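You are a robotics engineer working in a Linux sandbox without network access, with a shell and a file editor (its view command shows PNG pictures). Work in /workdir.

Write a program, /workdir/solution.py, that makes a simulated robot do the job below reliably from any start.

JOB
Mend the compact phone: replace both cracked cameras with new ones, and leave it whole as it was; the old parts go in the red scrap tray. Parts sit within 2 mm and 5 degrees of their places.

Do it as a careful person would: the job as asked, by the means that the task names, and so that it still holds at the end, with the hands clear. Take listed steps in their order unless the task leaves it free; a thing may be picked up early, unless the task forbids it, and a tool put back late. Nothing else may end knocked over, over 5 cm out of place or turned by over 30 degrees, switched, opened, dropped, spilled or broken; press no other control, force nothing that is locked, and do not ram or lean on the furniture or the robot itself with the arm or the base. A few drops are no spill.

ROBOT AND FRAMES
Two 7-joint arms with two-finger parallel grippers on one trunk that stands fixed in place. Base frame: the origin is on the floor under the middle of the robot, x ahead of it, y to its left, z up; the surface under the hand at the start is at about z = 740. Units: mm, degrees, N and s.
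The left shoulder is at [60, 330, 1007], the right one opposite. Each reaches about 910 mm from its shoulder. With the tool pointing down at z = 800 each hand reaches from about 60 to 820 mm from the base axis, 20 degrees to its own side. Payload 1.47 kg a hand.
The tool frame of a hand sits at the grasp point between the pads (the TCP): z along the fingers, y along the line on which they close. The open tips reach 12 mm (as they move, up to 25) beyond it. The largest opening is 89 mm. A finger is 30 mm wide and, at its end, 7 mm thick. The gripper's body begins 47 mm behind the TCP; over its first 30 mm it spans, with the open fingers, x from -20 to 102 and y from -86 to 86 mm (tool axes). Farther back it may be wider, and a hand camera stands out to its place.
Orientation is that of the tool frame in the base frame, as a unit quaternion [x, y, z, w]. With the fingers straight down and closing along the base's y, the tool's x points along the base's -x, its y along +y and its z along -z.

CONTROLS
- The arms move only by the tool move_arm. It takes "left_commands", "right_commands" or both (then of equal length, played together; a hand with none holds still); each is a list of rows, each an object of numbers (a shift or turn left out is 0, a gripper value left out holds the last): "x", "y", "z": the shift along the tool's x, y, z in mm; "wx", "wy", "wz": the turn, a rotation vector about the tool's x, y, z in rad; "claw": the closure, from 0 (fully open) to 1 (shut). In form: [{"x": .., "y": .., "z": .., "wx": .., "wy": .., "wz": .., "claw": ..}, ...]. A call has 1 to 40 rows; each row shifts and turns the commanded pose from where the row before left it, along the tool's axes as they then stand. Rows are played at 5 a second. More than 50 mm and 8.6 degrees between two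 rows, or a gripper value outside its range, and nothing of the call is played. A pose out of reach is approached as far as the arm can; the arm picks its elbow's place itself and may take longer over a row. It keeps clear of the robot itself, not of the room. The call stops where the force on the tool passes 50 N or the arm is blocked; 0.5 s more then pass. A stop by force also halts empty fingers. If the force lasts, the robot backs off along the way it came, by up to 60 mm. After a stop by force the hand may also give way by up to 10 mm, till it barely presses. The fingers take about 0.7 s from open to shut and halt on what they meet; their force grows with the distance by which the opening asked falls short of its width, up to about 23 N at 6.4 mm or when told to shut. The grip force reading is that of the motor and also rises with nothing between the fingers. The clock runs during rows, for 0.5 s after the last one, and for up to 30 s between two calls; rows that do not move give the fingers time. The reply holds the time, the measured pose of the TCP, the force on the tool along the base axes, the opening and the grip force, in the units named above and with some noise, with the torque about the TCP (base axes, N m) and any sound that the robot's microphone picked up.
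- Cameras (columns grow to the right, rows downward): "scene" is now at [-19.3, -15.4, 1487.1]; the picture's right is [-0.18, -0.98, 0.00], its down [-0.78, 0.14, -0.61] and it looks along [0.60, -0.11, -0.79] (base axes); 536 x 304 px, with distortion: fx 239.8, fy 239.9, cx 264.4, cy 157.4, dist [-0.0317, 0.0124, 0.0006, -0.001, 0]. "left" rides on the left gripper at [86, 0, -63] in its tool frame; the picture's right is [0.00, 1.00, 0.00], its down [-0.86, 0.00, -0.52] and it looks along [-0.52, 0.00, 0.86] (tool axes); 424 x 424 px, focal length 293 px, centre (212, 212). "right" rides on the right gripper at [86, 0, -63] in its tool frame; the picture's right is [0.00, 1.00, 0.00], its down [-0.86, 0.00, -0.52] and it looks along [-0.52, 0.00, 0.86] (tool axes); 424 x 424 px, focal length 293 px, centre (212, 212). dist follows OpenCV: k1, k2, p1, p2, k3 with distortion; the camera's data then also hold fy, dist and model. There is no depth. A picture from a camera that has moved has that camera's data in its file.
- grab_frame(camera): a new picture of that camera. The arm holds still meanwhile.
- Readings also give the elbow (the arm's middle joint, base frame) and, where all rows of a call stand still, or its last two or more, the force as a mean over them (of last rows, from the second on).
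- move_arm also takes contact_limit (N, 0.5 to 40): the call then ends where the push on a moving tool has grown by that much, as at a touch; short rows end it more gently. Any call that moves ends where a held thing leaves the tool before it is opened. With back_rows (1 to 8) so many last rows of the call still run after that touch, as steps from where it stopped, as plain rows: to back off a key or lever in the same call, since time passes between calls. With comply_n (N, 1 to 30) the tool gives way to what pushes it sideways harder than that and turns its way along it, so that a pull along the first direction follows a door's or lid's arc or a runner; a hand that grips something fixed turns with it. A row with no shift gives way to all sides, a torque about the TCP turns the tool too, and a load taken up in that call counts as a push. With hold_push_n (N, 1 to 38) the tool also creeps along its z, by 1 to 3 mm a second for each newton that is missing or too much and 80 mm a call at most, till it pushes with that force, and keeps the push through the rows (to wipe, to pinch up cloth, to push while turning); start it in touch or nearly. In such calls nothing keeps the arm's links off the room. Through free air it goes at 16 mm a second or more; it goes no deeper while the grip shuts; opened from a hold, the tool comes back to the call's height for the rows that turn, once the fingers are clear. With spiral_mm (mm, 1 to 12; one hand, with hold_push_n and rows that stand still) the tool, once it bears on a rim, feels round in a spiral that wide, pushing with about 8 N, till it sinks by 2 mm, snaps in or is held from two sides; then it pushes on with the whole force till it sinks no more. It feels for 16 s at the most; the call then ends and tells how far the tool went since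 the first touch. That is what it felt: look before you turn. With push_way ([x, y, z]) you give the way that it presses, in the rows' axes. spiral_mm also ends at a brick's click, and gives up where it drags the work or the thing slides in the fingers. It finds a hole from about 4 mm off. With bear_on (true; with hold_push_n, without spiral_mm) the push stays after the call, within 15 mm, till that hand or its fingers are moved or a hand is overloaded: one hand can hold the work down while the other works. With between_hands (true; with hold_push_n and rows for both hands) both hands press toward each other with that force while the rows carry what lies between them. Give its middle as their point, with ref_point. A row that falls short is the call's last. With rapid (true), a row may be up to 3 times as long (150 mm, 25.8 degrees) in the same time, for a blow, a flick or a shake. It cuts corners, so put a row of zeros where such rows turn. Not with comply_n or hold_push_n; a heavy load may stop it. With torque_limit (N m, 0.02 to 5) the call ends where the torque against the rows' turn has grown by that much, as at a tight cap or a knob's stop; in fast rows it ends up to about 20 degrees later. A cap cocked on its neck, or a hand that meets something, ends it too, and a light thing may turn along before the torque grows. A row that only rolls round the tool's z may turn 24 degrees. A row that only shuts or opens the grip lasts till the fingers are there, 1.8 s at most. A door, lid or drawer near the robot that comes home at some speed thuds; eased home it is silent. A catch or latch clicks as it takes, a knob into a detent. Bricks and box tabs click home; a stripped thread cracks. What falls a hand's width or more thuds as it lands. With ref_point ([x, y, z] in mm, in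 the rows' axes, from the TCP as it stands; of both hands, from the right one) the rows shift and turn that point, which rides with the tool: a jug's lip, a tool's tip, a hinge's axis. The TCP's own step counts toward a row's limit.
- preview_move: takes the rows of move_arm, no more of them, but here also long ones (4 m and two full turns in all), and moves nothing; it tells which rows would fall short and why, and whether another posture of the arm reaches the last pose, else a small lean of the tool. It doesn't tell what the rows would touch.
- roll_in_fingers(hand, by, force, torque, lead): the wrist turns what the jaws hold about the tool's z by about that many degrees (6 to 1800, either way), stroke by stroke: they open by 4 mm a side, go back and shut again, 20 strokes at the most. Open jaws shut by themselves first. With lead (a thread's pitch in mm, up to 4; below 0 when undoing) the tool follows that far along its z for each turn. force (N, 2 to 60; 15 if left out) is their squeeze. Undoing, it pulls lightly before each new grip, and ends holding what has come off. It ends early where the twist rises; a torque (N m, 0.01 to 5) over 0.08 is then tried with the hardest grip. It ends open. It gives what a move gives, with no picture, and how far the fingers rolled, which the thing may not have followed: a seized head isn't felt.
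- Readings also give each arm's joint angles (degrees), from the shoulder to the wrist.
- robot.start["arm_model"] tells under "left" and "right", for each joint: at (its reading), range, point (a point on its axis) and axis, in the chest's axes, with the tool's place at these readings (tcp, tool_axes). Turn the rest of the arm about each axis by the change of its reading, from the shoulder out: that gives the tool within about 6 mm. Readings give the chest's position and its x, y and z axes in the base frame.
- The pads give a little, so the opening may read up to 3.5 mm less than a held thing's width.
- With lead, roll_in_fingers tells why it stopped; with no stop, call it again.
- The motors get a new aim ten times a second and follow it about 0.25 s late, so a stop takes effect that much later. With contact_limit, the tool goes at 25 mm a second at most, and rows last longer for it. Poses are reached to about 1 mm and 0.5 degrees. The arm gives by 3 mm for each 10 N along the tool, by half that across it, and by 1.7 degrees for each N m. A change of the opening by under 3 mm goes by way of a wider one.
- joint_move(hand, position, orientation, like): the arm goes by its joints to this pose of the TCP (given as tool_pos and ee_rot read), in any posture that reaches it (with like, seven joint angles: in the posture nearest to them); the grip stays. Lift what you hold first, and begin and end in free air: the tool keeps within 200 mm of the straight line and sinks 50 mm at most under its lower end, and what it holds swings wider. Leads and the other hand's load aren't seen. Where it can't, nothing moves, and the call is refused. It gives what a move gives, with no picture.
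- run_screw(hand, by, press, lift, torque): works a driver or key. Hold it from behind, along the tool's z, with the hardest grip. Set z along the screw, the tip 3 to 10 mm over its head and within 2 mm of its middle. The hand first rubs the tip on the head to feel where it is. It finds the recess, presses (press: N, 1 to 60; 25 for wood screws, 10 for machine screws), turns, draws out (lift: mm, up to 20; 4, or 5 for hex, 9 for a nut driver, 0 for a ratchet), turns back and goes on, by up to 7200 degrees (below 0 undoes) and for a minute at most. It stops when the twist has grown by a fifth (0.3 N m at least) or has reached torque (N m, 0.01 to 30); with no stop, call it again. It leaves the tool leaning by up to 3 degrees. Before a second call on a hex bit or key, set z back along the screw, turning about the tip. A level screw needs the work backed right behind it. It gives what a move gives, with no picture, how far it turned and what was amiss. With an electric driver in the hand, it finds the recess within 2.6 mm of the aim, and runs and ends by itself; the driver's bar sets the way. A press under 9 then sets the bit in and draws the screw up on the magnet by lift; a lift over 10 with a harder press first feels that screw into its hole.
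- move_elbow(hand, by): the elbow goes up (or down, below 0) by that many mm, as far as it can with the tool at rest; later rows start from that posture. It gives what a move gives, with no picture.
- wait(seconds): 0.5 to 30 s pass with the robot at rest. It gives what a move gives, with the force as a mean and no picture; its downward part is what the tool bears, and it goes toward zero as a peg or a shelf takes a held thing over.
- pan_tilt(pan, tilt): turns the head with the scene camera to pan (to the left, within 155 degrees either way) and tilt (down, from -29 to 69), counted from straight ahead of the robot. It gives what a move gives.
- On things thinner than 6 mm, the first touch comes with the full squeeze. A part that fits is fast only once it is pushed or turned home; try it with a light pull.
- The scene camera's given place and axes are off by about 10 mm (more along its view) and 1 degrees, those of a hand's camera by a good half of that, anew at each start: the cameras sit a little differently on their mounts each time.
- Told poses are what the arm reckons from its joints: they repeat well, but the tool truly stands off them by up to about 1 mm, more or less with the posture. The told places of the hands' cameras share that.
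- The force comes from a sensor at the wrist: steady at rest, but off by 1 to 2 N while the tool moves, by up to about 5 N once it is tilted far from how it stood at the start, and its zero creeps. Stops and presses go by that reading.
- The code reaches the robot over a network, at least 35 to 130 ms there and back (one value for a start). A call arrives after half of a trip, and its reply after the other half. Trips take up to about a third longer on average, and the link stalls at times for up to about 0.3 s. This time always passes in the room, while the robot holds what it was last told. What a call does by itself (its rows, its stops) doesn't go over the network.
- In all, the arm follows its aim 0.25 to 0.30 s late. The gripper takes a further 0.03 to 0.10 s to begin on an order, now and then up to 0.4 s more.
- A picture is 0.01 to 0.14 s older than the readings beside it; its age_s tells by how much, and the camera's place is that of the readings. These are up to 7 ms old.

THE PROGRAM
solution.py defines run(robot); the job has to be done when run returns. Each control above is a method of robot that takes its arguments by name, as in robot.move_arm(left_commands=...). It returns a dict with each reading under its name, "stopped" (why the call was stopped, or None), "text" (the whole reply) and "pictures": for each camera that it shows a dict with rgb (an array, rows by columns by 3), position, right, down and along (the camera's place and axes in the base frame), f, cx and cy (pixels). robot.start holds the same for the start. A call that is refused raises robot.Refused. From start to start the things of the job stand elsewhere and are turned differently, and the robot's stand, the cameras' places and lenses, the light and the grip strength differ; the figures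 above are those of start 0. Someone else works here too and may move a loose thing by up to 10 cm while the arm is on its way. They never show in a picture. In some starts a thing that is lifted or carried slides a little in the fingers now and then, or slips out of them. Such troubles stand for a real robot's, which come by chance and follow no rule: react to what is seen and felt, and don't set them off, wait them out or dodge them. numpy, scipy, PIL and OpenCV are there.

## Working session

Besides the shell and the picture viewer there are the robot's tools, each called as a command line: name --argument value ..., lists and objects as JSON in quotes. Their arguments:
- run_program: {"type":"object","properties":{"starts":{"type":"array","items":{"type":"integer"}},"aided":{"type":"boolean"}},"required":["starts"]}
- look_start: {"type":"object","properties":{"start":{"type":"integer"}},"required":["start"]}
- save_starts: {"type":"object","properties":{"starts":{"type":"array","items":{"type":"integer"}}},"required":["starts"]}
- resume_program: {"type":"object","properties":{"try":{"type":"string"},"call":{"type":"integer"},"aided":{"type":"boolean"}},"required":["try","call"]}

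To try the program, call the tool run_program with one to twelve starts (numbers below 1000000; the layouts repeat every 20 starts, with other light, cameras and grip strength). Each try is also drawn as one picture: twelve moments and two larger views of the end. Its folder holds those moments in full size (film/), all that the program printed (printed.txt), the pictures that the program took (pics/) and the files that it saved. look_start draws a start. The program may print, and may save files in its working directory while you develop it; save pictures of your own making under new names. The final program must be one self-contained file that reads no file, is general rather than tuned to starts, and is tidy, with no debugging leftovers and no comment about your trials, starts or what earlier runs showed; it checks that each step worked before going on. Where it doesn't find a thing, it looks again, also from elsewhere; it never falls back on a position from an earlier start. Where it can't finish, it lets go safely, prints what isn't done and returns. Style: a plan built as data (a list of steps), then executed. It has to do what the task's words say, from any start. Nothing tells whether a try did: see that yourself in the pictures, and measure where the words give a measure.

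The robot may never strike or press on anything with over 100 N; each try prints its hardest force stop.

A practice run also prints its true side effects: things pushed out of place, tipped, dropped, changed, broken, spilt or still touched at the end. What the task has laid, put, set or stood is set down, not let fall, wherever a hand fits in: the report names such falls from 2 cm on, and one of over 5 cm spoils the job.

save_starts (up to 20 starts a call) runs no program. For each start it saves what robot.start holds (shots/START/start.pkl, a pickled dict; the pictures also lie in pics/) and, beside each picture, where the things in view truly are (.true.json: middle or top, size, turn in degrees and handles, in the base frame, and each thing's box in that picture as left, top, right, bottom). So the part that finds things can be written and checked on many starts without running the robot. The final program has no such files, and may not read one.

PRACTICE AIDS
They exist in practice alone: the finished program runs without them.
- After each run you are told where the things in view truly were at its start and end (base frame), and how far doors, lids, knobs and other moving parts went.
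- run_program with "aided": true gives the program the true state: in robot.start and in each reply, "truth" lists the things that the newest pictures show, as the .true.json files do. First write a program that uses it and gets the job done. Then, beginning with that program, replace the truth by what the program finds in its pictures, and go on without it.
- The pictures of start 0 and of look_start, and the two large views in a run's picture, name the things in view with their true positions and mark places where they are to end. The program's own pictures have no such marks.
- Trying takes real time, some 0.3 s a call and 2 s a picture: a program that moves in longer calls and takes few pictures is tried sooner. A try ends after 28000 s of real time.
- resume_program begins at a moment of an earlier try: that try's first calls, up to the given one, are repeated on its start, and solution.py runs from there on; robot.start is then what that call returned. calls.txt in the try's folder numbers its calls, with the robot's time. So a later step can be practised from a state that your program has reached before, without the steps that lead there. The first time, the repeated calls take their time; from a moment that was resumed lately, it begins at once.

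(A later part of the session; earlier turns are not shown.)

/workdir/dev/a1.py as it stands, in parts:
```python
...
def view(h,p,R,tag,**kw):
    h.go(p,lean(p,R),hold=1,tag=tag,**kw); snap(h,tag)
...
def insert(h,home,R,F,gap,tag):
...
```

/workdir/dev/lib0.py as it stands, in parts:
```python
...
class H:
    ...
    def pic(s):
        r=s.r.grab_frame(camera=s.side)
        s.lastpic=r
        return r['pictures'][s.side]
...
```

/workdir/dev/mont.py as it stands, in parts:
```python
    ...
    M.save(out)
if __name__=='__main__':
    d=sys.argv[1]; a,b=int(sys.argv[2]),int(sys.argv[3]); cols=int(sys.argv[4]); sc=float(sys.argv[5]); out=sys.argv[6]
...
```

```bash
cd /workdir; sed -n '84,125p' runs/012_start0/printed.txt | cut -c1-170; python3 - <<'E'
import pickle
L=pickle.load(open('runs/012_start0/log.pkl','rb'))
for e in L:
    if e['tag'].startswith(('new0','old1','back_h')): print(e['tag'],e['p'],e['q'])
E
```

```text
r go t=105.6 [627.4 147.3 814.2] [   2.79    8.34 -118.95] F [0.2, 0.9, 0.0] T [-0.1, 0.05, 0.0] gap 0.0 18.4 stopped in row 12 
      * old1_carried cracked camera [([644.0, 174.0, 748.0], 16.0, 0)]
r go t=107.0 [627.1 146.4 785.7] [   2.83    8.19 -118.95] F [0.1, 0.1, 0.0] T [0.0, 0.02, 0.0] gap 0.0 19.7  
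r go t=110.2 [627.1 146.9 770.1] [   2.77    8.09 -118.96] F [-0.2, -0.2, 0.5] T [-0.01, 0.03, 0.0] gap 0.0 18.3 stopped in row 13 
r gap22.0 t=111.4 [627.3 147.  771.7] [   2.93    8.13 -118.95] F [0.7, 0.7, 2.4] T [-0.02, 0.02, 0.0] gap 21.6 0.0  
r go t=112.7 [627.3 146.4 820.6] [   2.93    8.13 -118.95] F [0.2, 0.0, -0.2] T [0.0, 0.02, -0.01] gap 22.0 0.1  
      * old1_left cracked camera [([602.0, 177.0, 748.0], -121.0, 0), ([642.0, 172.0, 748.0], 14.0, 0)]
      * old1_left red scrap tray [([629.0, 183.0, 750.0], -92.0, 0)]
r go t=115.3 [ 564.3 -110.8  851. ] [ -0.49  -0.16 -88.78] F [-0.2, 0.1, -0.3] T [-0.01, -0.02, 0.0] gap 88.9 0.1  
r new0_wide t=117.4 [ 535.4 -275.   871.9] [ -0.41  -0.24 -88.86] F [0.1, -0.2, -0.2] T [0.03, 0.03, 0.0] gap 88.9 0.0  
r go t=118.8 [ 534.8 -300.2  814.4] [ -0.23  -0.26 -97.86] F [0.0, 0.0, 0.0] T [-0.01, -0.01, -0.01] gap 27.7 0.0  
r go t=120.6 [ 535.1 -299.9  780.6] [ -0.3   -0.35 -97.86] F [0.0, 0.1, -0.3] T [-0.02, 0.02, 0.01] gap 27.7 0.1  
r trim t=121.6 [ 527.  -298.5  778. ] [ -0.3   -0.35 -97.86] F [0.2, 0.2, -0.2] T [-0.01, 0.03, 0.0] gap 27.7 0.1  
r claw t=122.8 [ 527.  -298.5  777.9] [ -0.3   -0.35 -97.86] F [0.1, 0.1, -0.2] T [-0.01, 0.02, 0.0] gap 13.3 22.8  
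r  t=123.7 [ 527.1 -298.5  777.9] [ -0.3   -0.35 -97.86] F [0.1, 0.0, -0.2] T [0.0, 0.03, 0.0] gap 13.3 23.0  
      * new0_gripped fresh camera [([528.0, -294.0, 756.0], -97.0, 1)]
r pull t=125.3 [ 527.2 -298.7  783.9] [ -0.3   -0.35 -97.86] F [0.1, 0.3, -0.3] T [-0.04, 0.01, 0.0] gap 13.3 22.9  
r go t=127.0 [ 527.1 -298.6  813.7] [ -0.3   -0.35 -97.86] F [-0.1, 0.2, -0.1] T [-0.03, 0.01, 0.0] gap 13.3 22.4  
      * new0_lifted fresh camera [([528.0, -294.0, 792.0], -97.0, 1)]
r go t=129.8 [ 571.5 -101.7  812.8] [ -0.49  -0.32 -89.11] F [0.0, 0.2, -0.1] T [-0.02, 0.02, -0.01] gap 13.3 22.9  
      * new0_carried fresh camera [([571.0, -98.0, 791.0], -88.0, 1)]
r go t=131.0 [ 571.6 -102.1  805.1] [ -0.49  -0.32 -89.11] F [-0.1, -0.1, -0.1] T [0.01, -0.02, 0.02] gap 13.3 22.8  
r trim t=132.0 [ 566.7 -101.7  803.9] [ -0.49  -0.32 -89.11] F [0.0, 0.1, -0.1] T [-0.01, 0.0, 0.0] gap 13.3 22.3  
      * new0_over fresh camera [([566.0, -97.0, 782.0], -88.0, 1)]
r touch dz t=135.8 [ 570.8 -101.9  793.7] [ -0.49  -0.32 -89.11] F [0.1, 0.1, 0.1] T [-0.01, 0.02, 0.0] gap 13.3 22.6  
      dz [ 3.8 -0.4 -0.2]
r push t=137.7 [ 571.  -101.7  793.6] [ -0.41  -0.24 -89.11] F [-1.0, -0.3, 2.5] T [-0.04, 0.0, -0.02] gap 13.3 23.0  
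      dz [ 4.  -0.2 -0.3]
r ease t=138.6 [ 571.  -101.7  793.6] [ -0.49  -0.32 -89.11] F [0.2, 0.0, 0.4] T [-0.01, 0.01, 0.0] gap 13.3 22.9  
      * new0_in fresh camera [([571.0, -97.0, 772.0], -89.0, 1)]
r gap19.0 t=139.8 [ 570.9 -101.7  793.7] [ -0.49  -0.32 -89.11] F [-0.1, 0.0, 0.4] T [0.02, 0.01, -0.01] gap 19.1 0.0  
r go t=140.8 [ 571.5 -102.1  813.9] [ -0.49  -0.32 -89.11] F [-0.1, 0.0, -0.1] T [-0.01, 0.02, 0.0] gap 19.1 0.1  
      * new0_after fresh camera [([570.0, -97.0, 771.0], -89.0, 8)]
r claw t=142.0 [ 571.5 -102.1  813.7] [ -0.49  -0.32 -89.11] F [-0.2, 0.2, -0.1] T [-0.03, 0.0, 0.0] gap 0.0 17.6  
r go t=142.9 [ 566.5 -101.2  804.2] [ -0.49  -0.32 -89.11] F [0.0, -0.1, -0.2] T [0.0, 0.02, 0.0] gap 0.0 18.0  
r press t=145.5 [ 567.  -100.7  800. ] [ -0.49  -0.32 -89.11] F [-0.3, -0.1, 0.9] T [0.02, 0.01, 0.0] gap 0.0 18.0 stopped in row 10 
r push t=147.0 [ 567.5 -100.4  799.5] [ -0.33  -0.16 -89.11] F [-1.0, -0.9, 6.6] T [0.01, 0.0, -0.01] gap 0.0 17.5  
r go t=147.8 [ 566.8 -100.8  815.8] [ -0.16  -0.32 -89.11] F [0.0, 0.2, 0.0] T [-0.03, 0.0, 0.0] gap 0.0 17.6  
r gap30.0 t=148.9 [ 566.8 -100.6  815.8] [ -0.33  -0.32 -89.11] F [0.0, 0.0, -0.1] T [0.01, 0.01, 0.0] gap 29.9 0.0  
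      * new0_pressed fresh camera [([571.0, -97.0, 771.0], -89.0, 8)]
r new1_wide t=151.2 [ 580.4 -281.6  870.5] [ -0.41  -0.08 -89.03] F [-0.1, 0.2, 0.1] T [-0.02, 0.0, 0.0] gap 88.9 0.1  
r go t=152.6 [ 579.7 -306.4  812.6] [ -0.23  -0.26 -97.86] F [-0.1, -0.1, -0.1] T [0.02, 0.01, -0.01] gap 27.7 0.1  
back_hover [580.3 -66.1 812.3] [61.6, 40.4, -42.2, 98.0, 32.2, 54.5, -83.0]
old1_hover [ 592.8 -101.9  810.2] [55.3, 38.3, -38.2, 99.4, 28.6, 52.5, -85.0]
old1_at [ 594.  -101.3  793.6] [55.3, 40.4, -38.1, 99.3, 30.6, 51.3, -86.2]
old1_gripped [ 593.3 -101.   795.2] [55.3, 40.3, -38.2, 99.3, 30.6, 51.5, -86.1]
old1_lifted [ 594.2 -101.8  815.8] [55.8, 38.2, -39.1, 98.9, 28.8, 53.4, -85.1]
old1_carried [627.4 147.3 814.2] [54.7, 65.5, -33.6, 49.3, 34.3, 63.8, -33.3]
old1_down [627.1 146.9 770.1] [54.3, 68.9, -32.0, 49.9, 34.5, 59.7, -33.5]
old1_left [627.3 146.4 820.6] [54.1, 64.9, -32.4, 48.9, 32.6, 64.4, -32.6]
new0_wide [ 535.4 -275.   871.9] [53.0, 13.1, -48.0, 122.5, 12.5, 49.8, -93.6]
new0_hover [ 534.8 -300.2  814.4] [47.5, 20.5, -44.8, 125.4, 21.1, 42.2, -93.6]
new0_at [ 527.  -298.5  778. ] [46.2, 24.6, -42.0, 127.5, 27.0, 37.3, -97.4]
new0_gripped [ 527.1 -298.5  777.9] [46.2, 24.6, -42.0, 127.4, 27.0, 37.3, -97.4]
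new0_lifted [ 527.1 -298.6  813.7] [49.1, 19.3, -45.9, 127.2, 20.6, 41.4, -93.1]
new0_carried [ 571.5 -101.7  812.8] [55.4, 33.8, -35.8, 104.4, 24.8, 50.4, -83.1]
new0_over [ 566.7 -101.7  803.9] [55.5, 33.9, -35.3, 105.8, 25.2, 48.9, -83.2]
new0_in [ 571.  -101.7  793.6] [54.3, 35.5, -34.2, 104.9, 25.9, 48.2, -83.7]
new0_after [ 571.5 -102.1  813.9] [54.8, 33.4, -35.1, 104.5, 24.1, 50.4, -82.6]
new0_pressed [ 566.8 -100.6  815.8] [55.1, 32.2, -34.7, 105.7, 23.3, 49.7, -81.9]
```

```bash
cd /workdir; cat > dev/lg.py <<'E'
import pickle, numpy as np, cv2, sys
def load(run): return pickle.load(open(f'/workdir/runs/{run}/log.pkl','rb'))
def sheet(ims,out,cols,labels=None):
    H=max(i.shape[0] for i in ims); W=max(i.shape[1] for i in ims)
    rows=(len(ims)+cols-1)//cols
    S=np.zeros((rows*H,cols*W,3),np.uint8)
    for k,i in enumerate(ims):
        i=np.ascontiguousarray(i)
        if i.ndim==2: i=np.dstack([i]*3)
        if labels: cv2.putText(i,str(labels[k]),(3,12),cv2.FONT_HERSHEY_SIMPLEX,0.45,(255,255,0),1)
        S[k//cols*H:k//cols*H+i.shape[0],k%cols*W:k%cols*W+i.shape[1]]=i
    cv2.imwrite(out,S[:,:,::-1])
if __name__=='__main__':
    L=load(sys.argv[1]); tags=sys.argv[3:]
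    E=[e for t in tags for e in L if e['tag']==t]
    sheet([e['pic']['rgb'][::-1,::-1].copy() if e['cam']!='scene' else e['pic']['rgb'] for e in E],'/tmp/s.png',int(sys.argv[2]),[e['tag'] for e in E])
E
python3 dev/lg.py 012_start3 4 survey1 survey2 cal1 cal3 fing89 fing50 fing14 closed back_hover ant_hover old0_hover empty
```

```text
(no output)
```

View /tmp/s.png

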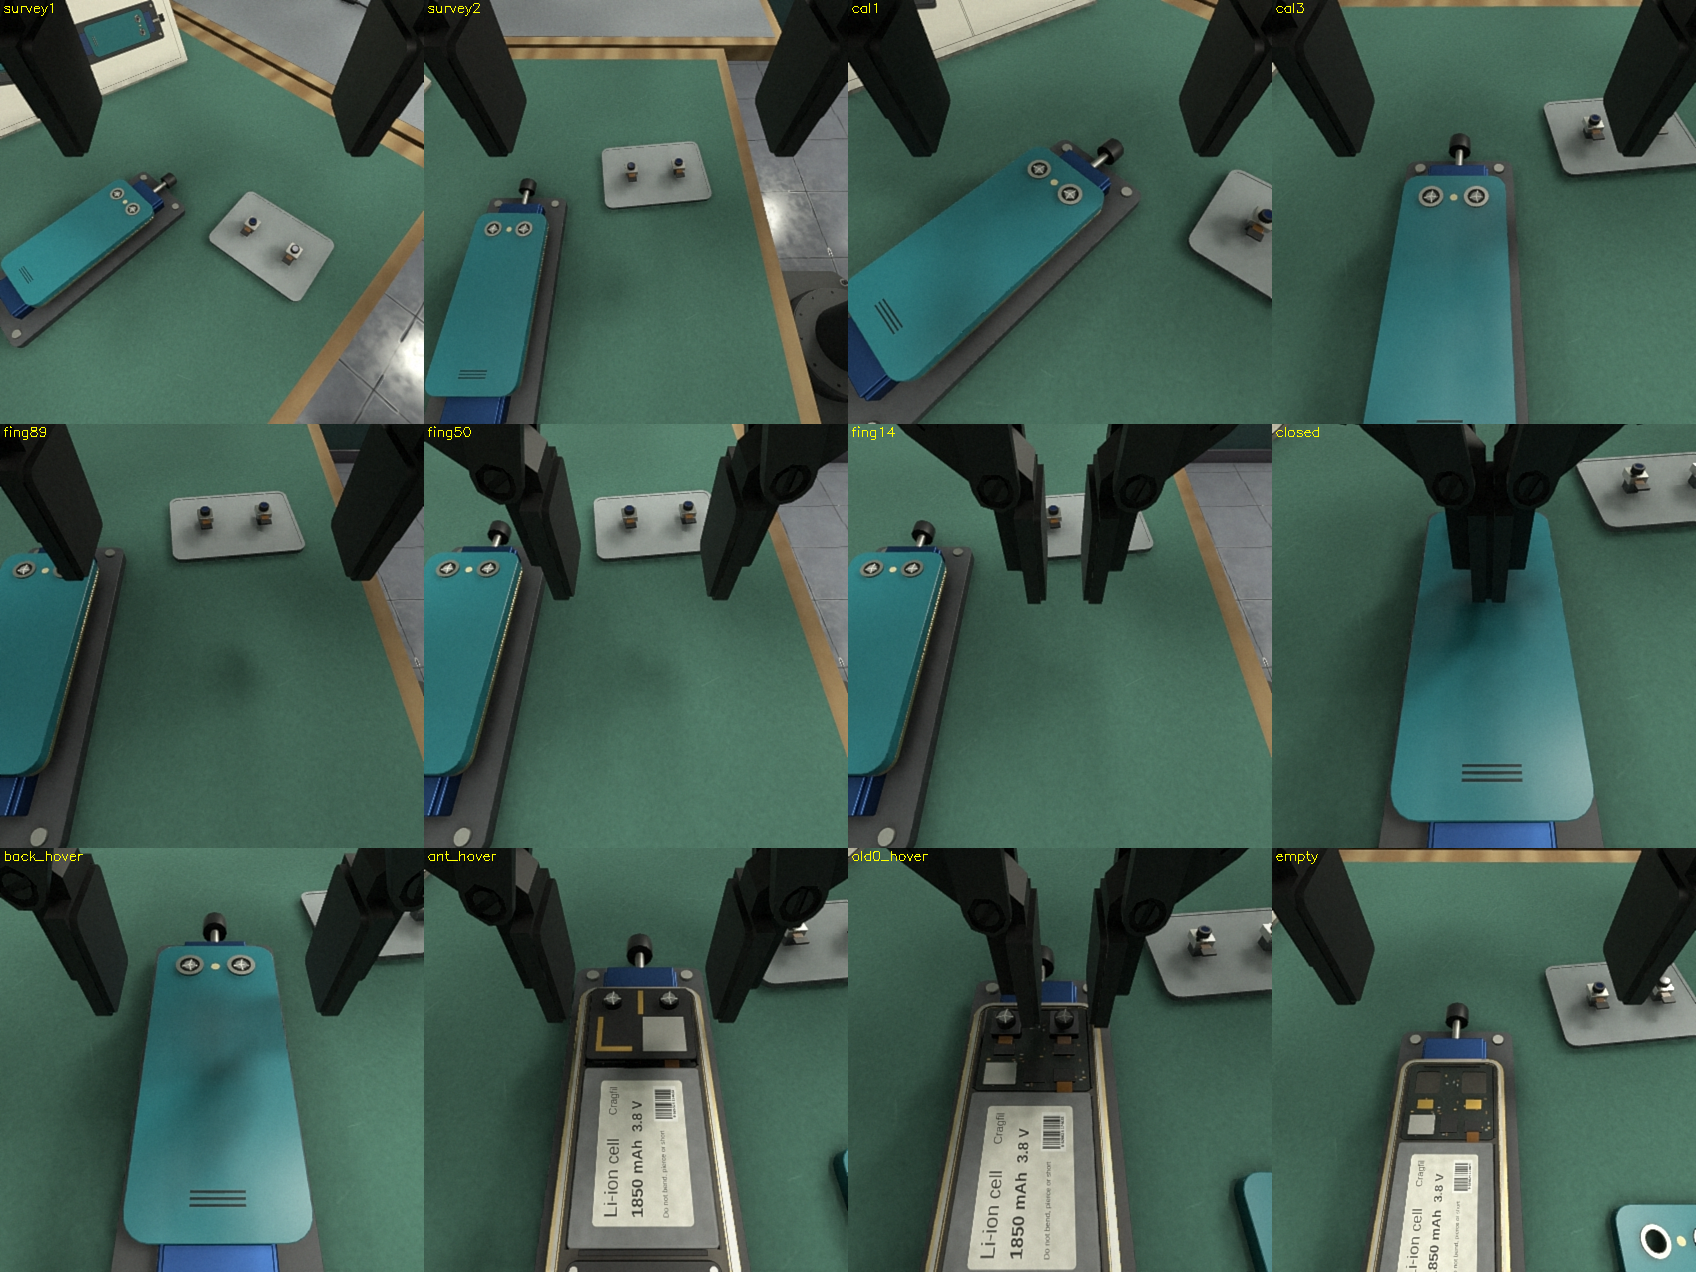

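```bash
cd /workdir; python3 dev/lg.py 012_start3 4 old0_lifted old0_left new0_wide new0_hover new0_at new0_lifted new0_over new1_pressed ant2_hover ant2_over back2_hover back2_over
```

```text
(no output)
```

View /tmp/s.png

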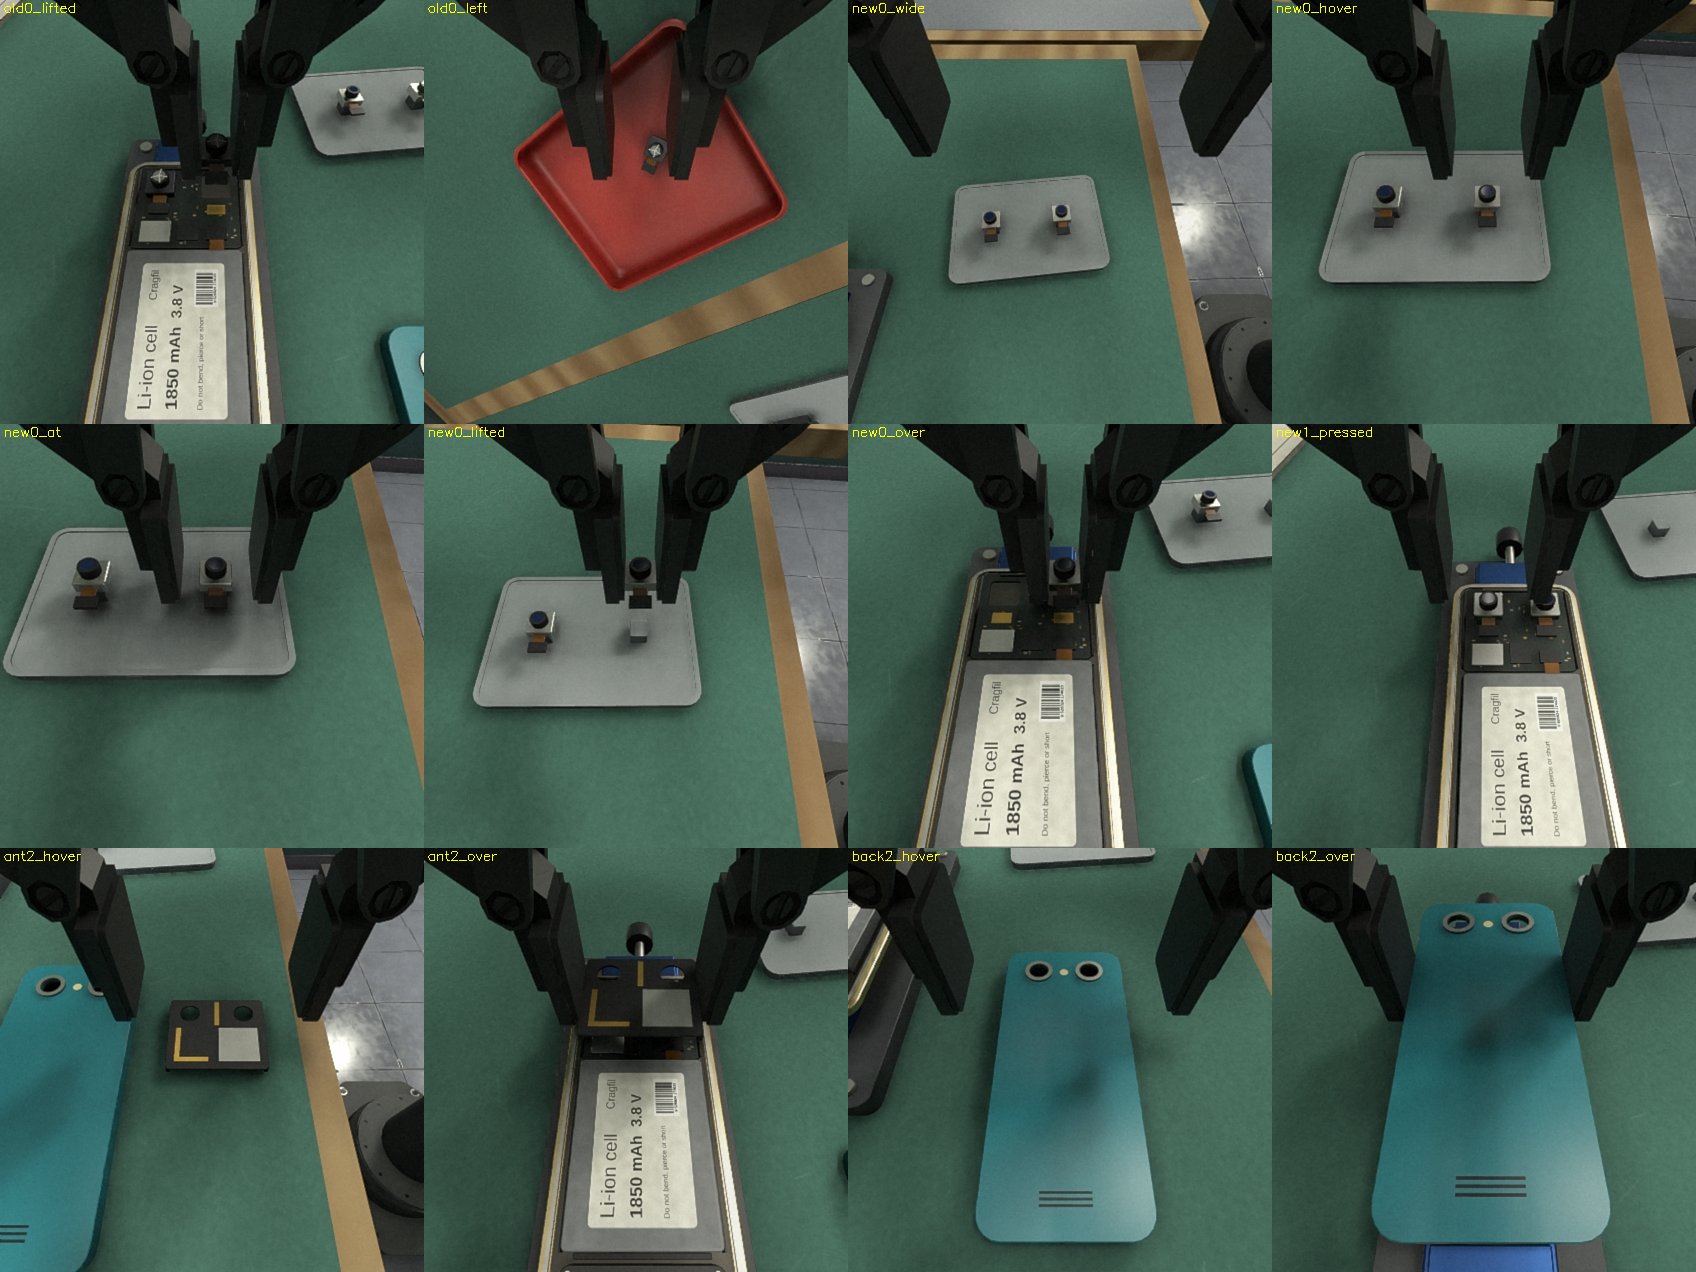

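```bash
cd /workdir; cat >> dev/lg.py <<'E'
def proj(pic,X):
    d=np.asarray(X,float)-pic['position']
    return np.stack([pic['cx']+pic['f']*(d@pic['right'])/(d@pic['along']),pic['cy']+pic['f']*(d@pic['down'])/(d@pic['along'])],-1)
def crop(rgb,c,r,s,gain=1):
    M=np.array([[-s,0,(c[0]+r)*s],[0,-s,(c[1]+r)*s]],float)
    o=cv2.warpAffine(rgb,M,(int(2*r*s),int(2*r*s)),flags=cv2.INTER_CUBIC)
    return np.clip(255*(o/255.)**(1/gain),0,255).astype(np.uint8)
E
python3 - <<'E'
import sys; sys.path.insert(0,'dev')
from lg import *
import glob
for s in range(0,20,3):
    st=pickle.load(open(f'shots/{s}/start.pkl','rb')); p=st['pictures']['right']; print(s,p['f'],p['cx'],p['cy'],p.get('dist'),p['rgb'].shape, st['pictures']['scene']['f'])
ims=[];lab=[]
for s in range(4):
    L=load(f'012_start{s}')
    for t in ('new0_hover','new0_at','new0_lifted','new0_over','new1_pressed'):
        e=[e for e in L if e['tag']==t][0]
        F=[o for o in e['truth'] if o['name']=='fresh camera']
        F.sort(key=lambda o:np.linalg.norm(np.array(o['centre'])-e['p']))
        c=proj(e['pic'],F[0]['centre'])
        ims.append(crop(e['pic']['rgb'],c,48,3.5,1.5)); lab.append(f'{s} {t}')
sheet(ims,'/tmp/s.png',5,lab)
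E
```

```text
0 293.4 212.0 212.0 None (424, 424, 3) 239.8
3 293.4 212.0 212.0 None (424, 424, 3) 216.6
6 293.4 212.0 212.0 None (424, 424, 3) 237.5
9 293.4 212.0 212.0 None (424, 424, 3) 225.9
12 293.4 212.0 212.0 None (424, 424, 3) 196.4
15 293.4 212.0 212.0 None (424, 424, 3) 211.7
18 293.4 212.0 212.0 None (424, 424, 3) 226.9
```

View /tmp/s.png

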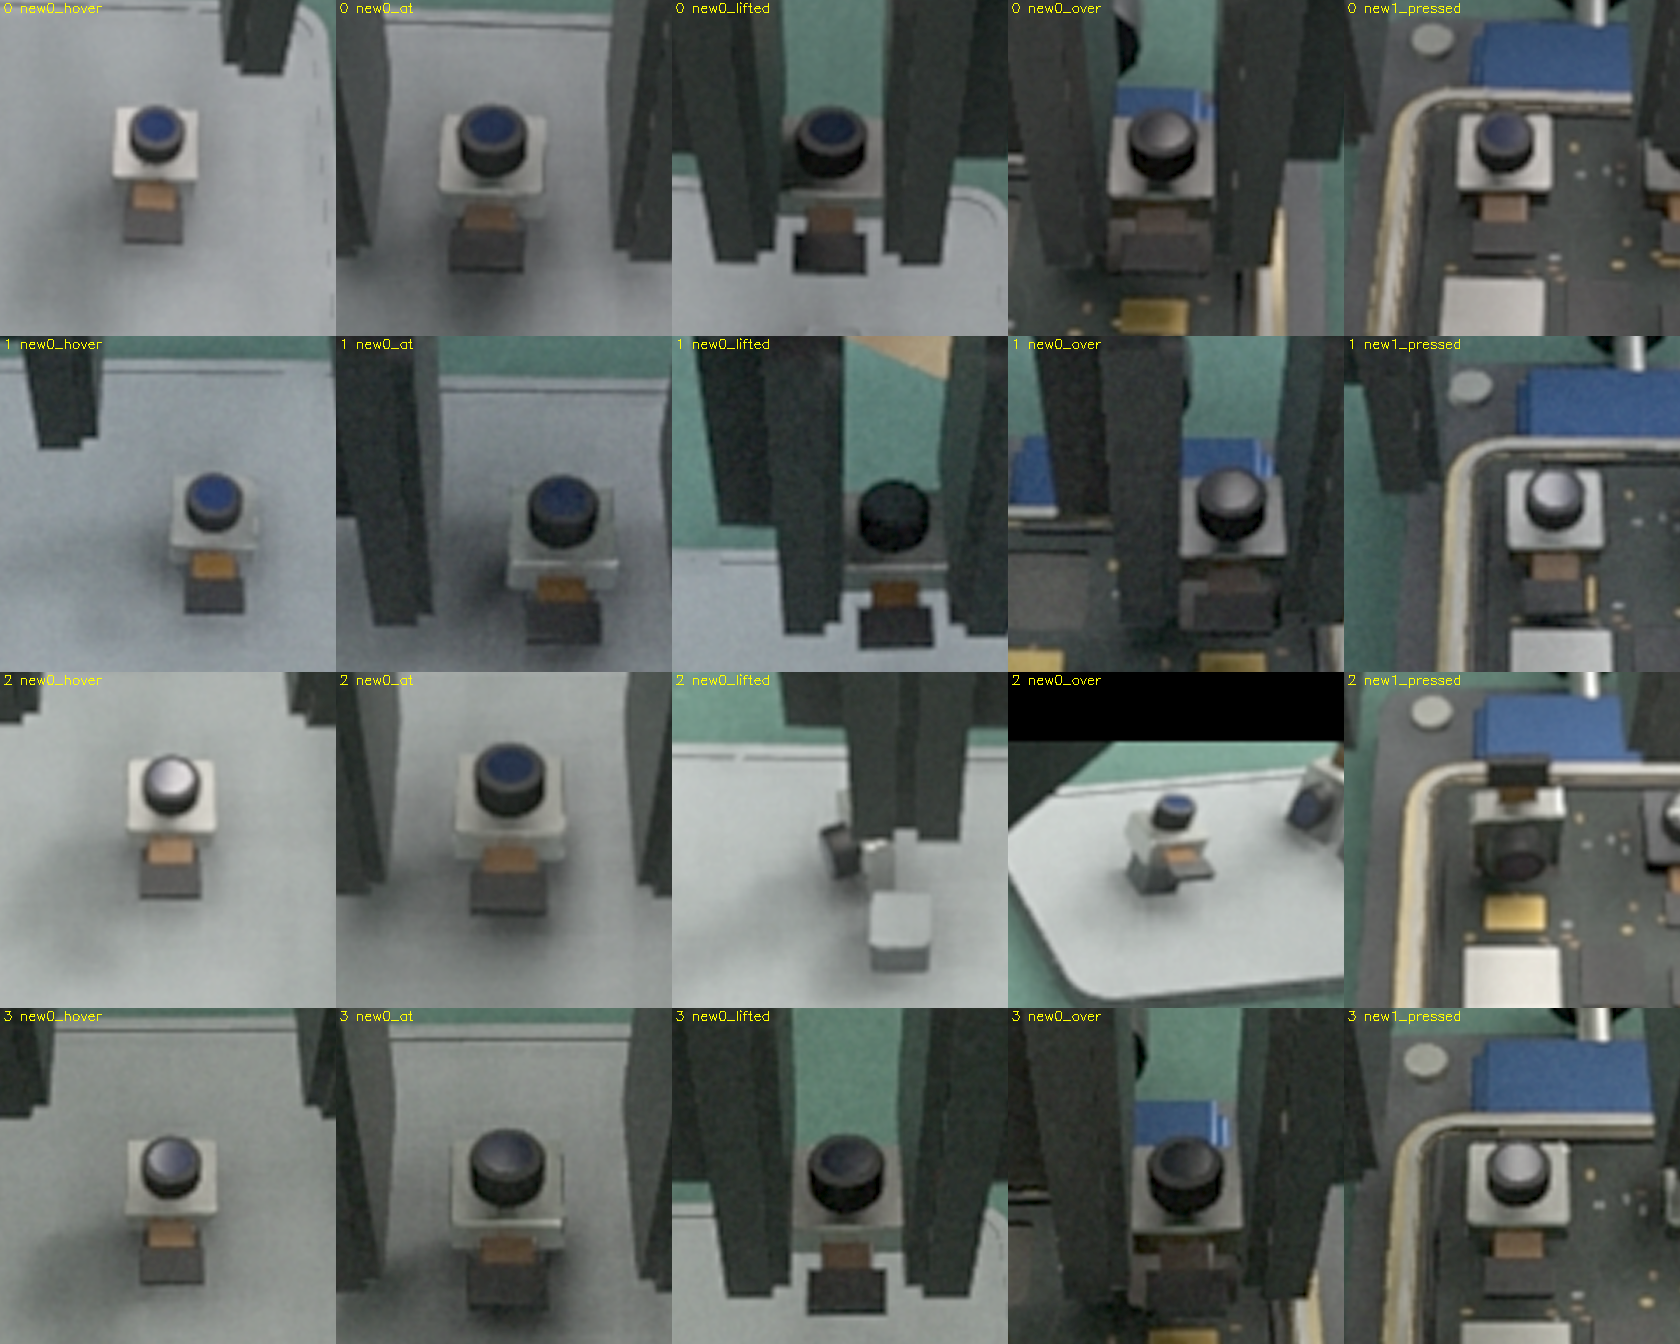

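```bash
cd /workdir; cat >> dev/lg.py <<'E'
def ortho(pic,c,z,w,h,s,gain=1.0):
    # picture: right = -x, down = +y  (as the turned hand picture)
    xs=c[0]+w/2-(np.arange(int(w*s))+.5)/s; ys=c[1]-h/2+(np.arange(int(h*s))+.5)/s
    X,Y=np.meshgrid(xs,ys); uv=proj(pic,np.stack([X,Y,np.full_like(X,z)],-1)).astype(np.float32)
    o=cv2.remap(pic['rgb'],uv[...,0],uv[...,1],cv2.INTER_CUBIC)
    return np.clip(255*(o/255.)**(1/gain),0,255).astype(np.uint8)
def grid(o,w,h,s,step=10):
    o=o.copy()
    for x in np.arange(-(w//2//step)*step,w/2,step):
        u=int((w/2-x)*s); o[::4,min(u,o.shape[1]-1)]=(255,0,255); cv2.putText(o,str(int(x)),(u+2,o.shape[0]-4),0,0.4,(255,255,0),1)
    for y in np.arange(-(h//2//step)*step,h/2,step):
        v=int((h/2+y)*s); o[min(v,o.shape[0]-1),::4]=(255,0,255); cv2.putText(o,str(int(y)),(2,v-2),0,0.4,(255,255,0),1)
    return o
def get(L,t): return [e for e in L if e['tag']==t][0]
E
python3 - <<'E'
import sys; sys.path.insert(0,'dev')
from lg import *
L=load('012_start3'); P=[680,50]
ims=[grid(ortho(get(L,t)['pic'],P,z,90,180,6,1.3),90,180,6) for t,z in (('back_hover',774),('ant_hover',772),('empty',767))]
sheet(ims,'/tmp/s.png',3)
E
```

```text
(no output)
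```

View /tmp/s.png

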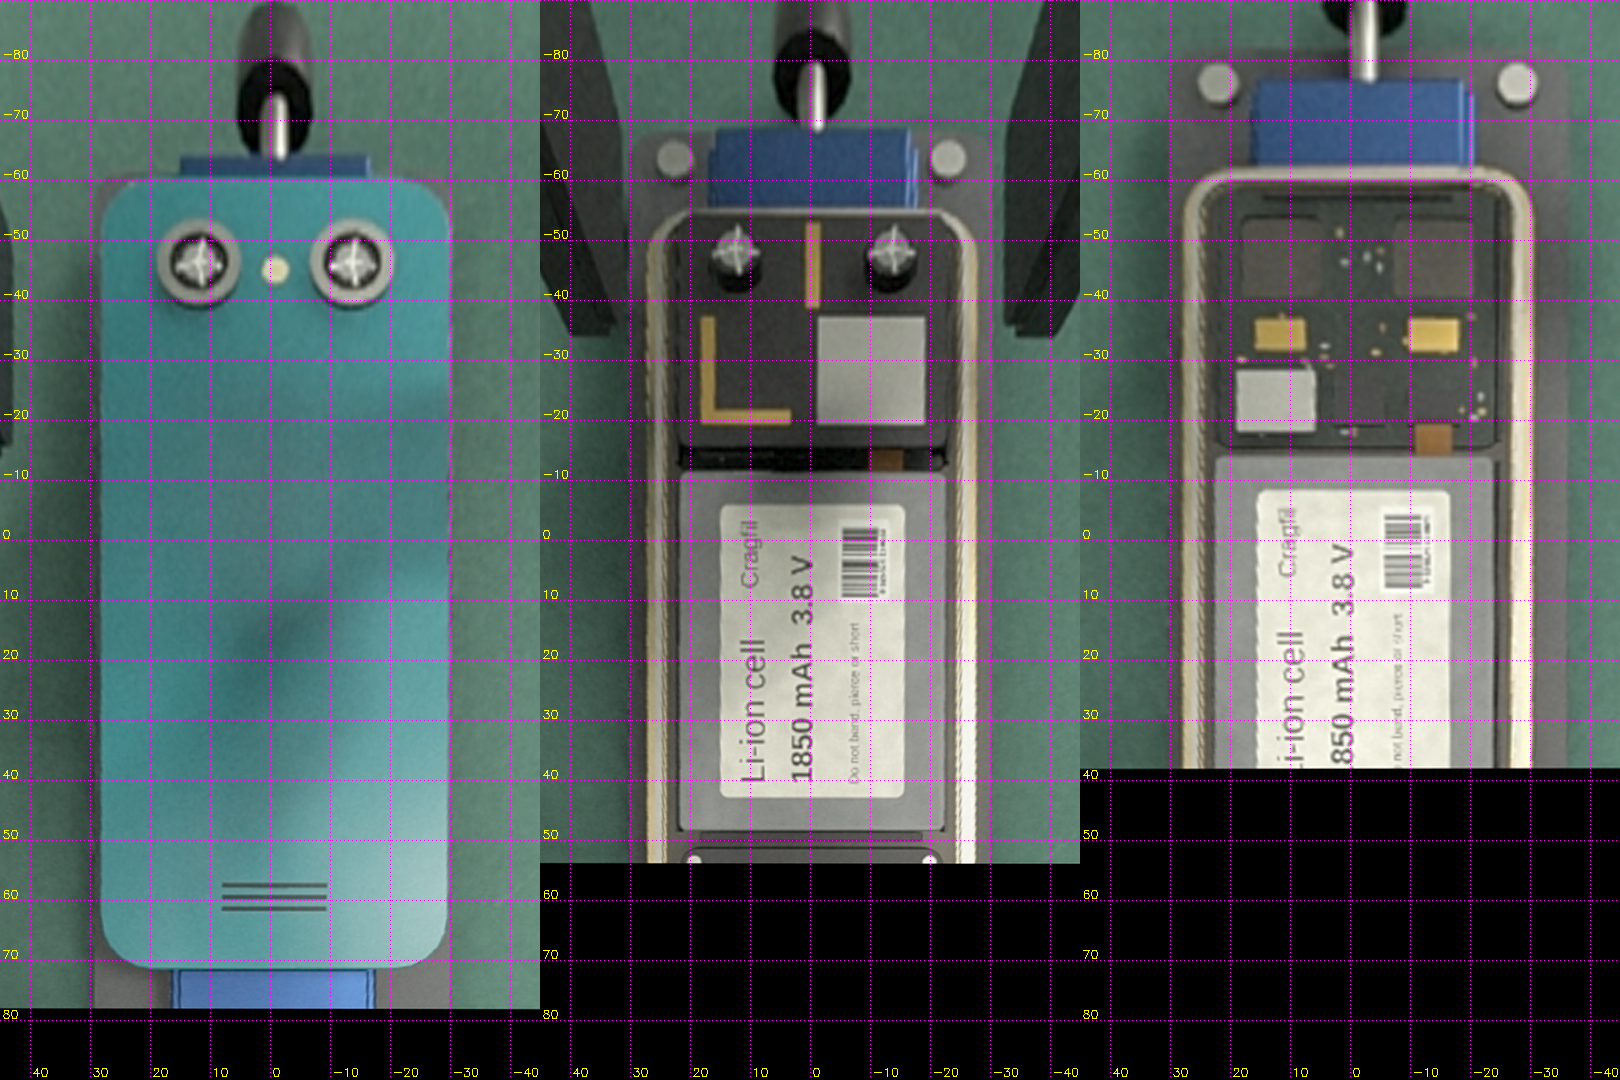

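```bash
cd /workdir; cat > dev/v0.py <<'E'
import numpy as np, cv2
from scipy.spatial.transform import Rotation

def frame(place=(0,0,0), yaw=0.0, turn=None):
    T=np.eye(4); T[:3,3]=place
    T[:3,:3]=Rotation.from_euler('z',yaw,degrees=True).as_matrix() if turn is None else turn
    return T
def nudged(T,x):
    """shift (mm) and turn (degrees) about its own origin, along the outer axes"""
    return frame(T[:3,3]+x[:3],turn=Rotation.from_rotvec(x[3:6],degrees=True).as_matrix()@T[:3,:3])
def apply(T,X): return np.asarray(X,float)@T[:3,:3].T+T[:3,3]
inv=np.linalg.inv
def yaw_of(T): return np.degrees(np.arctan2(T[1,0]-T[0,1],T[0,0]+T[1,1]))
def tilt_of(T): return np.degrees(np.arccos(np.clip(T[2,2],-1,1)))

def rect(x0,x1,y0,y1,r=0.0,n=4):
    if not r: return np.array([(x0,y0),(x1,y0),(x1,y1),(x0,y1)],float)
    a=np.linspace(0,np.pi/2,n)
    return np.vstack([np.c_[x+r*np.cos(a+k*np.pi/2),y+r*np.sin(a+k*np.pi/2)]
        for k,(x,y) in enumerate([(x1-r,y1-r),(x0+r,y1-r),(x0+r,y0+r),(x1-r,y0+r)])])
def disc(x,y,r,n=16):
    a=(np.arange(n)+.5)*2*np.pi/n
    return np.c_[x+r*1.013*np.cos(a),y+r*1.013*np.sin(a)]

class Solid:
    def __init__(s,outline,z0,z1,colour,on=None,edges='outline',side=None,T=None):
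        s.colour,s.on,s.edges=np.array(colour,float),on,edges
        s.side=np.array(colour if side is None else side,float)*(0.7 if side is None else 1)
        s.flat=z0==z1
        n=len(outline); T=np.eye(4) if T is None else T
        s.lo,s.hi=(apply(T,np.c_[outline,np.full(n,z)]) for z in (z0,z1))
        d=np.roll(outline,-1,0)-outline
        s.walls=(np.c_[d[:,1],-d[:,0],np.zeros(n)]/np.linalg.norm(d,axis=1)[:,None])@T[:3,:3].T
        s.up=T[:3,2]
        s.normals=np.vstack([s.walls,s.up,-s.up])
        s.offsets=np.r_[(s.walls*s.lo).sum(1),s.up@s.hi[0],-s.up@s.lo[0]]
    def hides(s,X,eye):
        """which points lie behind or inside this solid"""
        a=X@s.normals.T-s.offsets+0.05; b=(eye-X)@s.normals.T
        t=-a/np.where(np.abs(b)<1e-9,1e-9,b)
        return np.maximum(np.where(b<0,t,0).max(1),0.002)<np.minimum(np.where(b>=0,t,1).min(1),1)

class Model:
    def __init__(s,solids,step=2.5):
        s.solids=solids; rows=[]
        for k,o in enumerate(solids):
            if not o.edges: continue
            n=len(o.lo); pol=np.zeros(3) if o.on is None else (o.colour-o.on)/np.linalg.norm(o.colour-o.on)
            for i in range(n):
                j=(i+1)%n
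                lines=[(o.hi[i],o.hi[j],o.up,-o.up if o.flat else o.walls[i],o.edges=='all')]
                if not o.flat: lines+=[(o.lo[i],o.lo[j],-o.up,o.walls[i],False),(o.lo[j],o.hi[j],o.walls[i],o.walls[j],False)]
                for a,b,n1,n2,crease in lines:
                    L=np.linalg.norm(b-a); m=max(1,int(L/step+0.37))
                    if L<1.0: continue
                    out=o.walls[i] if o.flat else n1+n2
                    for t in (np.arange(m)+.5)/m: rows.append(np.r_[a+t*(b-a),(b-a)/L,n1,n2,out,pol,crease,o.flat,k])
        r=np.array(rows)
        s.X,s.along,s.n1,s.n2,s.out,s.pol=(r[:,3*i:3*i+3] for i in range(6))
        s.crease,s.flat,s.owner=r[:,18]>0,r[:,19]>0,r[:,20].astype(int)
    def seen(s,eye):
        f1=((eye-s.X)*s.n1).sum(1)>0; f2=((eye-s.X)*s.n2).sum(1)>0
        ok=np.where(s.flat,f1,(f1!=f2)|(f1&s.crease))
        for k,o in enumerate(s.solids):
            if not o.flat: ok&=(s.owner==k)|~o.hides(s.X,eye)
        return ok

class View:
    def __init__(s,pic):
        s.rgb=np.asarray(pic['rgb'],np.float32); s.f=pic['f']; s.c=np.array([pic['cx'],pic['cy']])-0.5
        R=np.array([pic['right'],pic['down'],pic['along']],float).T
        s.told=frame(pic['position'],turn=Rotation.from_matrix(R).as_matrix())
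        s.free=np.ones(s.rgb.shape[:2],np.float32)
    def pixels(s,X): return s.c+s.f*X[...,:2]/np.maximum(X[...,2:],1)
    def sample(s,img,uv,mode=cv2.INTER_LINEAR):
        uv=uv.astype(np.float32)
        return cv2.remap(img,uv[...,0],uv[...,1],mode)

def probe(view,model,T,reach):
    """edge points of the model (T: model to camera): indices, pixels found, normals, weights, count"""
    idx=np.flatnonzero(model.seen(inv(T)[:3,3]))
    X=model.X[idx]; uv=view.pixels(apply(T,X))
    t=view.pixels(apply(T,X+model.along[idx]*0.1))-uv; t/=np.linalg.norm(t,axis=1)[:,None]+1e-9
    n=np.c_[t[:,1],-t[:,0]]
    n*=np.sign(((view.pixels(apply(T,X+model.out[idx]*0.1))-uv)*n).sum(1))[:,None]
    h,w=view.free.shape
    ok=(uv>reach+2).all(1)&(uv<[w-reach-3,h-reach-3]).all(1)
    if ok.any(): ok&=view.sample(view.free,uv[None])[0]>0.99
    idx,uv,t,n=idx[ok],uv[ok],t[ok],n[ok]
    if not len(idx): return idx,uv,n,np.zeros(0)
    s=np.arange(-reach-1,reach+1.01,0.5)
    line=uv[:,None]+s[None,:,None]*n[:,None]
    prof=sum(view.sample(view.rgb,line+k*t[:,None],cv2.INTER_CUBIC) for k in (-1.2,0,1.2))/3
    g=prof[:,:-2]-prof[:,2:]; s=s[1:-1]
    pol=model.pol[idx]
    resp=np.where(pol.any(1)[:,None],(g*pol[:,None]).sum(2),np.linalg.norm(g,axis=2))
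    peak=(resp[:,1:-1]>=resp[:,:-2])&(resp[:,1:-1]>resp[:,2:])
    k=np.argmax(peak*resp[:,1:-1]*np.exp(-0.5*(s[1:-1]/(0.7*reach))**2),1)+1
    i=np.arange(len(k)); a,b,c=resp[i,k-1],resp[i,k],resp[i,k+1]
    d=s[k]+0.25*np.clip((a-c)/np.minimum(a-2*b+c,-1e-6),-1,1)
    wt=peak[i,k-1]*np.clip((b-3)/12,0,1)
    return idx,uv+d[:,None]*n,n,wt

def adjust(scene,sigma,reaches=(4,3,2,1.5,1.5),x=None):
    """scene(x) lists (view, model, model-to-camera); finds the x whose edges fit the pictures"""
    sigma=np.array(sigma,float); x=np.zeros(len(sigma)) if x is None else x.copy()
    for reach in reaches:
        found=[probe(v,m,T,reach) for v,m,T in scene(x)]
        wt=np.concatenate([f[3] for f in found])
        def misfit(x): return np.concatenate([((v.pixels(apply(T,m.X[i]))-uv)*n).sum(1) for (v,m,T),(i,uv,n,_) in zip(scene(x),found)])
        r0=misfit(x); J=np.array([(misfit(x+e*1e-3)-r0)*1e3 for e in np.eye(len(x))]).T
        d=np.zeros(len(x))
        for scale in np.array([1,0.5,0.3,0.25])*reach:
            r=r0+J@d; w=wt/(1+(r/scale)**2)**2/0.5**2
            H=J.T@(J*w[:,None])+np.diag(sigma**-2)
            d=d-np.linalg.solve(H,J.T@(w*r)+(x+d)/sigma**2)
        x=x+d
    r=r0+J@d
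    return x,(wt*np.exp(-0.5*(r/0.6)**2)).sum()/max(len(r),1),dict(r=r,wt=wt,H=H,n=len(r))

def overlay(view,items,c=None,rad=None,s=3,gain=1.4):
    if c is None:
        uv=np.vstack([view.pixels(apply(T,m.X)) for m,T in items]); lo,hi=np.maximum(uv.min(0),0),np.minimum(uv.max(0),424); c=(lo+hi)/2
        rad=rad or (hi-lo).max()/2+10
    M=np.array([[-s,0,(c[0]+rad)*s],[0,-s,(c[1]+rad)*s]],float)
    o=cv2.warpAffine(view.rgb,M,(int(2*rad*s),int(2*rad*s)),flags=cv2.INTER_CUBIC)
    o=np.clip(255*(np.clip(o,0,255)/255.)**(1/gain),0,255).astype(np.uint8)
    for m,T in items:
        uv=view.pixels(apply(T,m.X[m.seen(inv(T)[:3,3])]))@M[:,:2].T+M[:,2]
        for p in uv: cv2.circle(o,tuple(int(round(v*8)) for v in p),8,(255,0,255),-1,cv2.LINE_AA,3)
    return o
E
cat > dev/m1.py <<'E'
import sys; sys.path.insert(0,'/workdir/dev')
from lg import *; from v0 import *
np.set_printoptions(suppress=True,precision=2,linewidth=200)
TEAL=np.array([45,125,130.]); SILVER=np.array([150,150,145.]); BLACK=np.array([32,32,32.]); GOLD=np.array([170,135,60.]); CREAM=np.array([200,195,165.])
def back(p):
    S=[Solid(rect(-30,30,-68,68,p['r'],6),p['z0'],0,TEAL,side=TEAL*.7)]
    for x in (-1,1):
        S+=[Solid(disc(x*p['rx'],p['ry'],p['ro']),p['rz'],p['rz'],SILVER,TEAL)]
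    S+=[Solid(disc(0,p['dy'],p['dr'],10),0,0,CREAM,TEAL)]
    for k in (-1,0,1): S+=[Solid(rect(-p['sw'],p['sw'],p['sy']+k*p['sd']-.45,p['sy']+k*p['sd']+.45),0,0,BLACK,TEAL)]
    return Model(S)
PB=dict(r=9,z0=-5,rx=13,ry=-51.5,ro=7,rz=1,dy=-51.5,dr=2.2,sw=9,sy=56,sd=2)
def find_shift(v,m,T0,rng=9):
    best=None
    for dx in range(-rng,rng+1,3):
        for dy in range(-rng,rng+1,3):
            sc=lambda x:[(v,m,inv(v.told)@nudged(T0,x+[dx,dy,0,0,0,0]))]
            x,q,_=adjust(sc,[8,8,8,1,1,1],(5,4,2))
            if best is None or q>best[0]: best=(q,nudged(T0,x+[dx,dy,0,0,0,0]))
    return best
if __name__=='__main__':
    m=back(PB); out={}
    for s,P in enumerate([(580,-50),(630,-100),(680,-50),(680,50)]):
        L=load(f'012_start{s}'); ims=[]
        for t in ('cal1','cal2','cal3','back_hover','survey2'):
            v=View(get(L,t)['pic']); q,T=find_shift(v,m,frame([*P,774]),6)
            x,q,i=adjust(lambda x:[(v,m,inv(v.told)@nudged(T,x))],[8,8,8,3,3,3],(3,2,1.5,1.5)); T=nudged(T,x)
            print(s,t,round(q,2),T[:3,3],Rotation.from_matrix(T[:3,:3]).as_rotvec(degrees=True))
            out[s,t]=T
            ims.append(overlay(v,[(m,inv(v.told)@T)],rad=180,s=2.3))
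    pickle.dump(out,open('/tmp/backposes.pkl','wb'))
    sheet([ims[0],ims[3]],'/tmp/s.png',2)
E
time python3 dev/m1.py
```

```text
0 cal1 0.62 [580.14 -53.22 771.92] [ 0.35  0.89 -0.71]
0 cal2 0.61 [578.92 -53.92 767.71] [-1.58 -3.77 -0.38]
0 cal3 0.62 [577.94 -44.73 778.58] [-0.25 -0.61 -0.97]
0 back_hover 0.53 [581.54 -52.17 768.9 ] [ 0.14  1.51 -0.86]
0 survey2 0.83 [583.33 -56.52 767.93] [ 0.21  4.05 -0.81]
1 cal1 0.48 [ 624.98 -106.38  772.81] [-1.88 -1.44 -0.87]
1 cal2 0.51 [628.03 -96.31 770.44] [ 1.12 -4.17 -0.82]
1 cal3 0.87 [ 624.9  -102.15  764.78] [ 0.18  0.57 -0.12]
1 back_hover 0.4 [ 622.53 -100.93  772.47] [ 0.92 -0.77  0.06]
1 survey2 0.83 [ 626.68 -101.31  765.88] [ 0.12  3.15 -0.24]
2 cal1 0.75 [684.36 -55.48 770.93] [-0.15  3.05 -0.57]
2 cal2 0.8 [676.89 -54.32 770.53] [-0.22 -0.96 -0.46]
2 cal3 0.89 [680.04 -56.02 770.68] [-0.47  1.03 -0.47]
2 back_hover 0.82 [679.71 -55.78 770.68] [-0.51 -0.71 -0.44]
2 survey2 0.84 [680.78 -56.83 771.7 ] [-0.19  3.81 -0.47]
3 cal1 0.71 [679.24  50.64 770.9 ] [-0.42  2.5  -0.18]
3 cal2 0.84 [682.45  53.03 770.71] [ 0.58  0.17 -0.41]
3 cal3 0.8 [679.41  52.22 770.14] [-0.27 -0.07 -0.05]
3 back_hover 0.77 [679.37  53.   770.63] [-0.49  0.49 -0.12]
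3 survey2 0.84 [680.1   52.49 771.49] [-0.33  3.96 -0.24]
real	0m6.580s
user	0m5.843s
sys	0m0.363s
```

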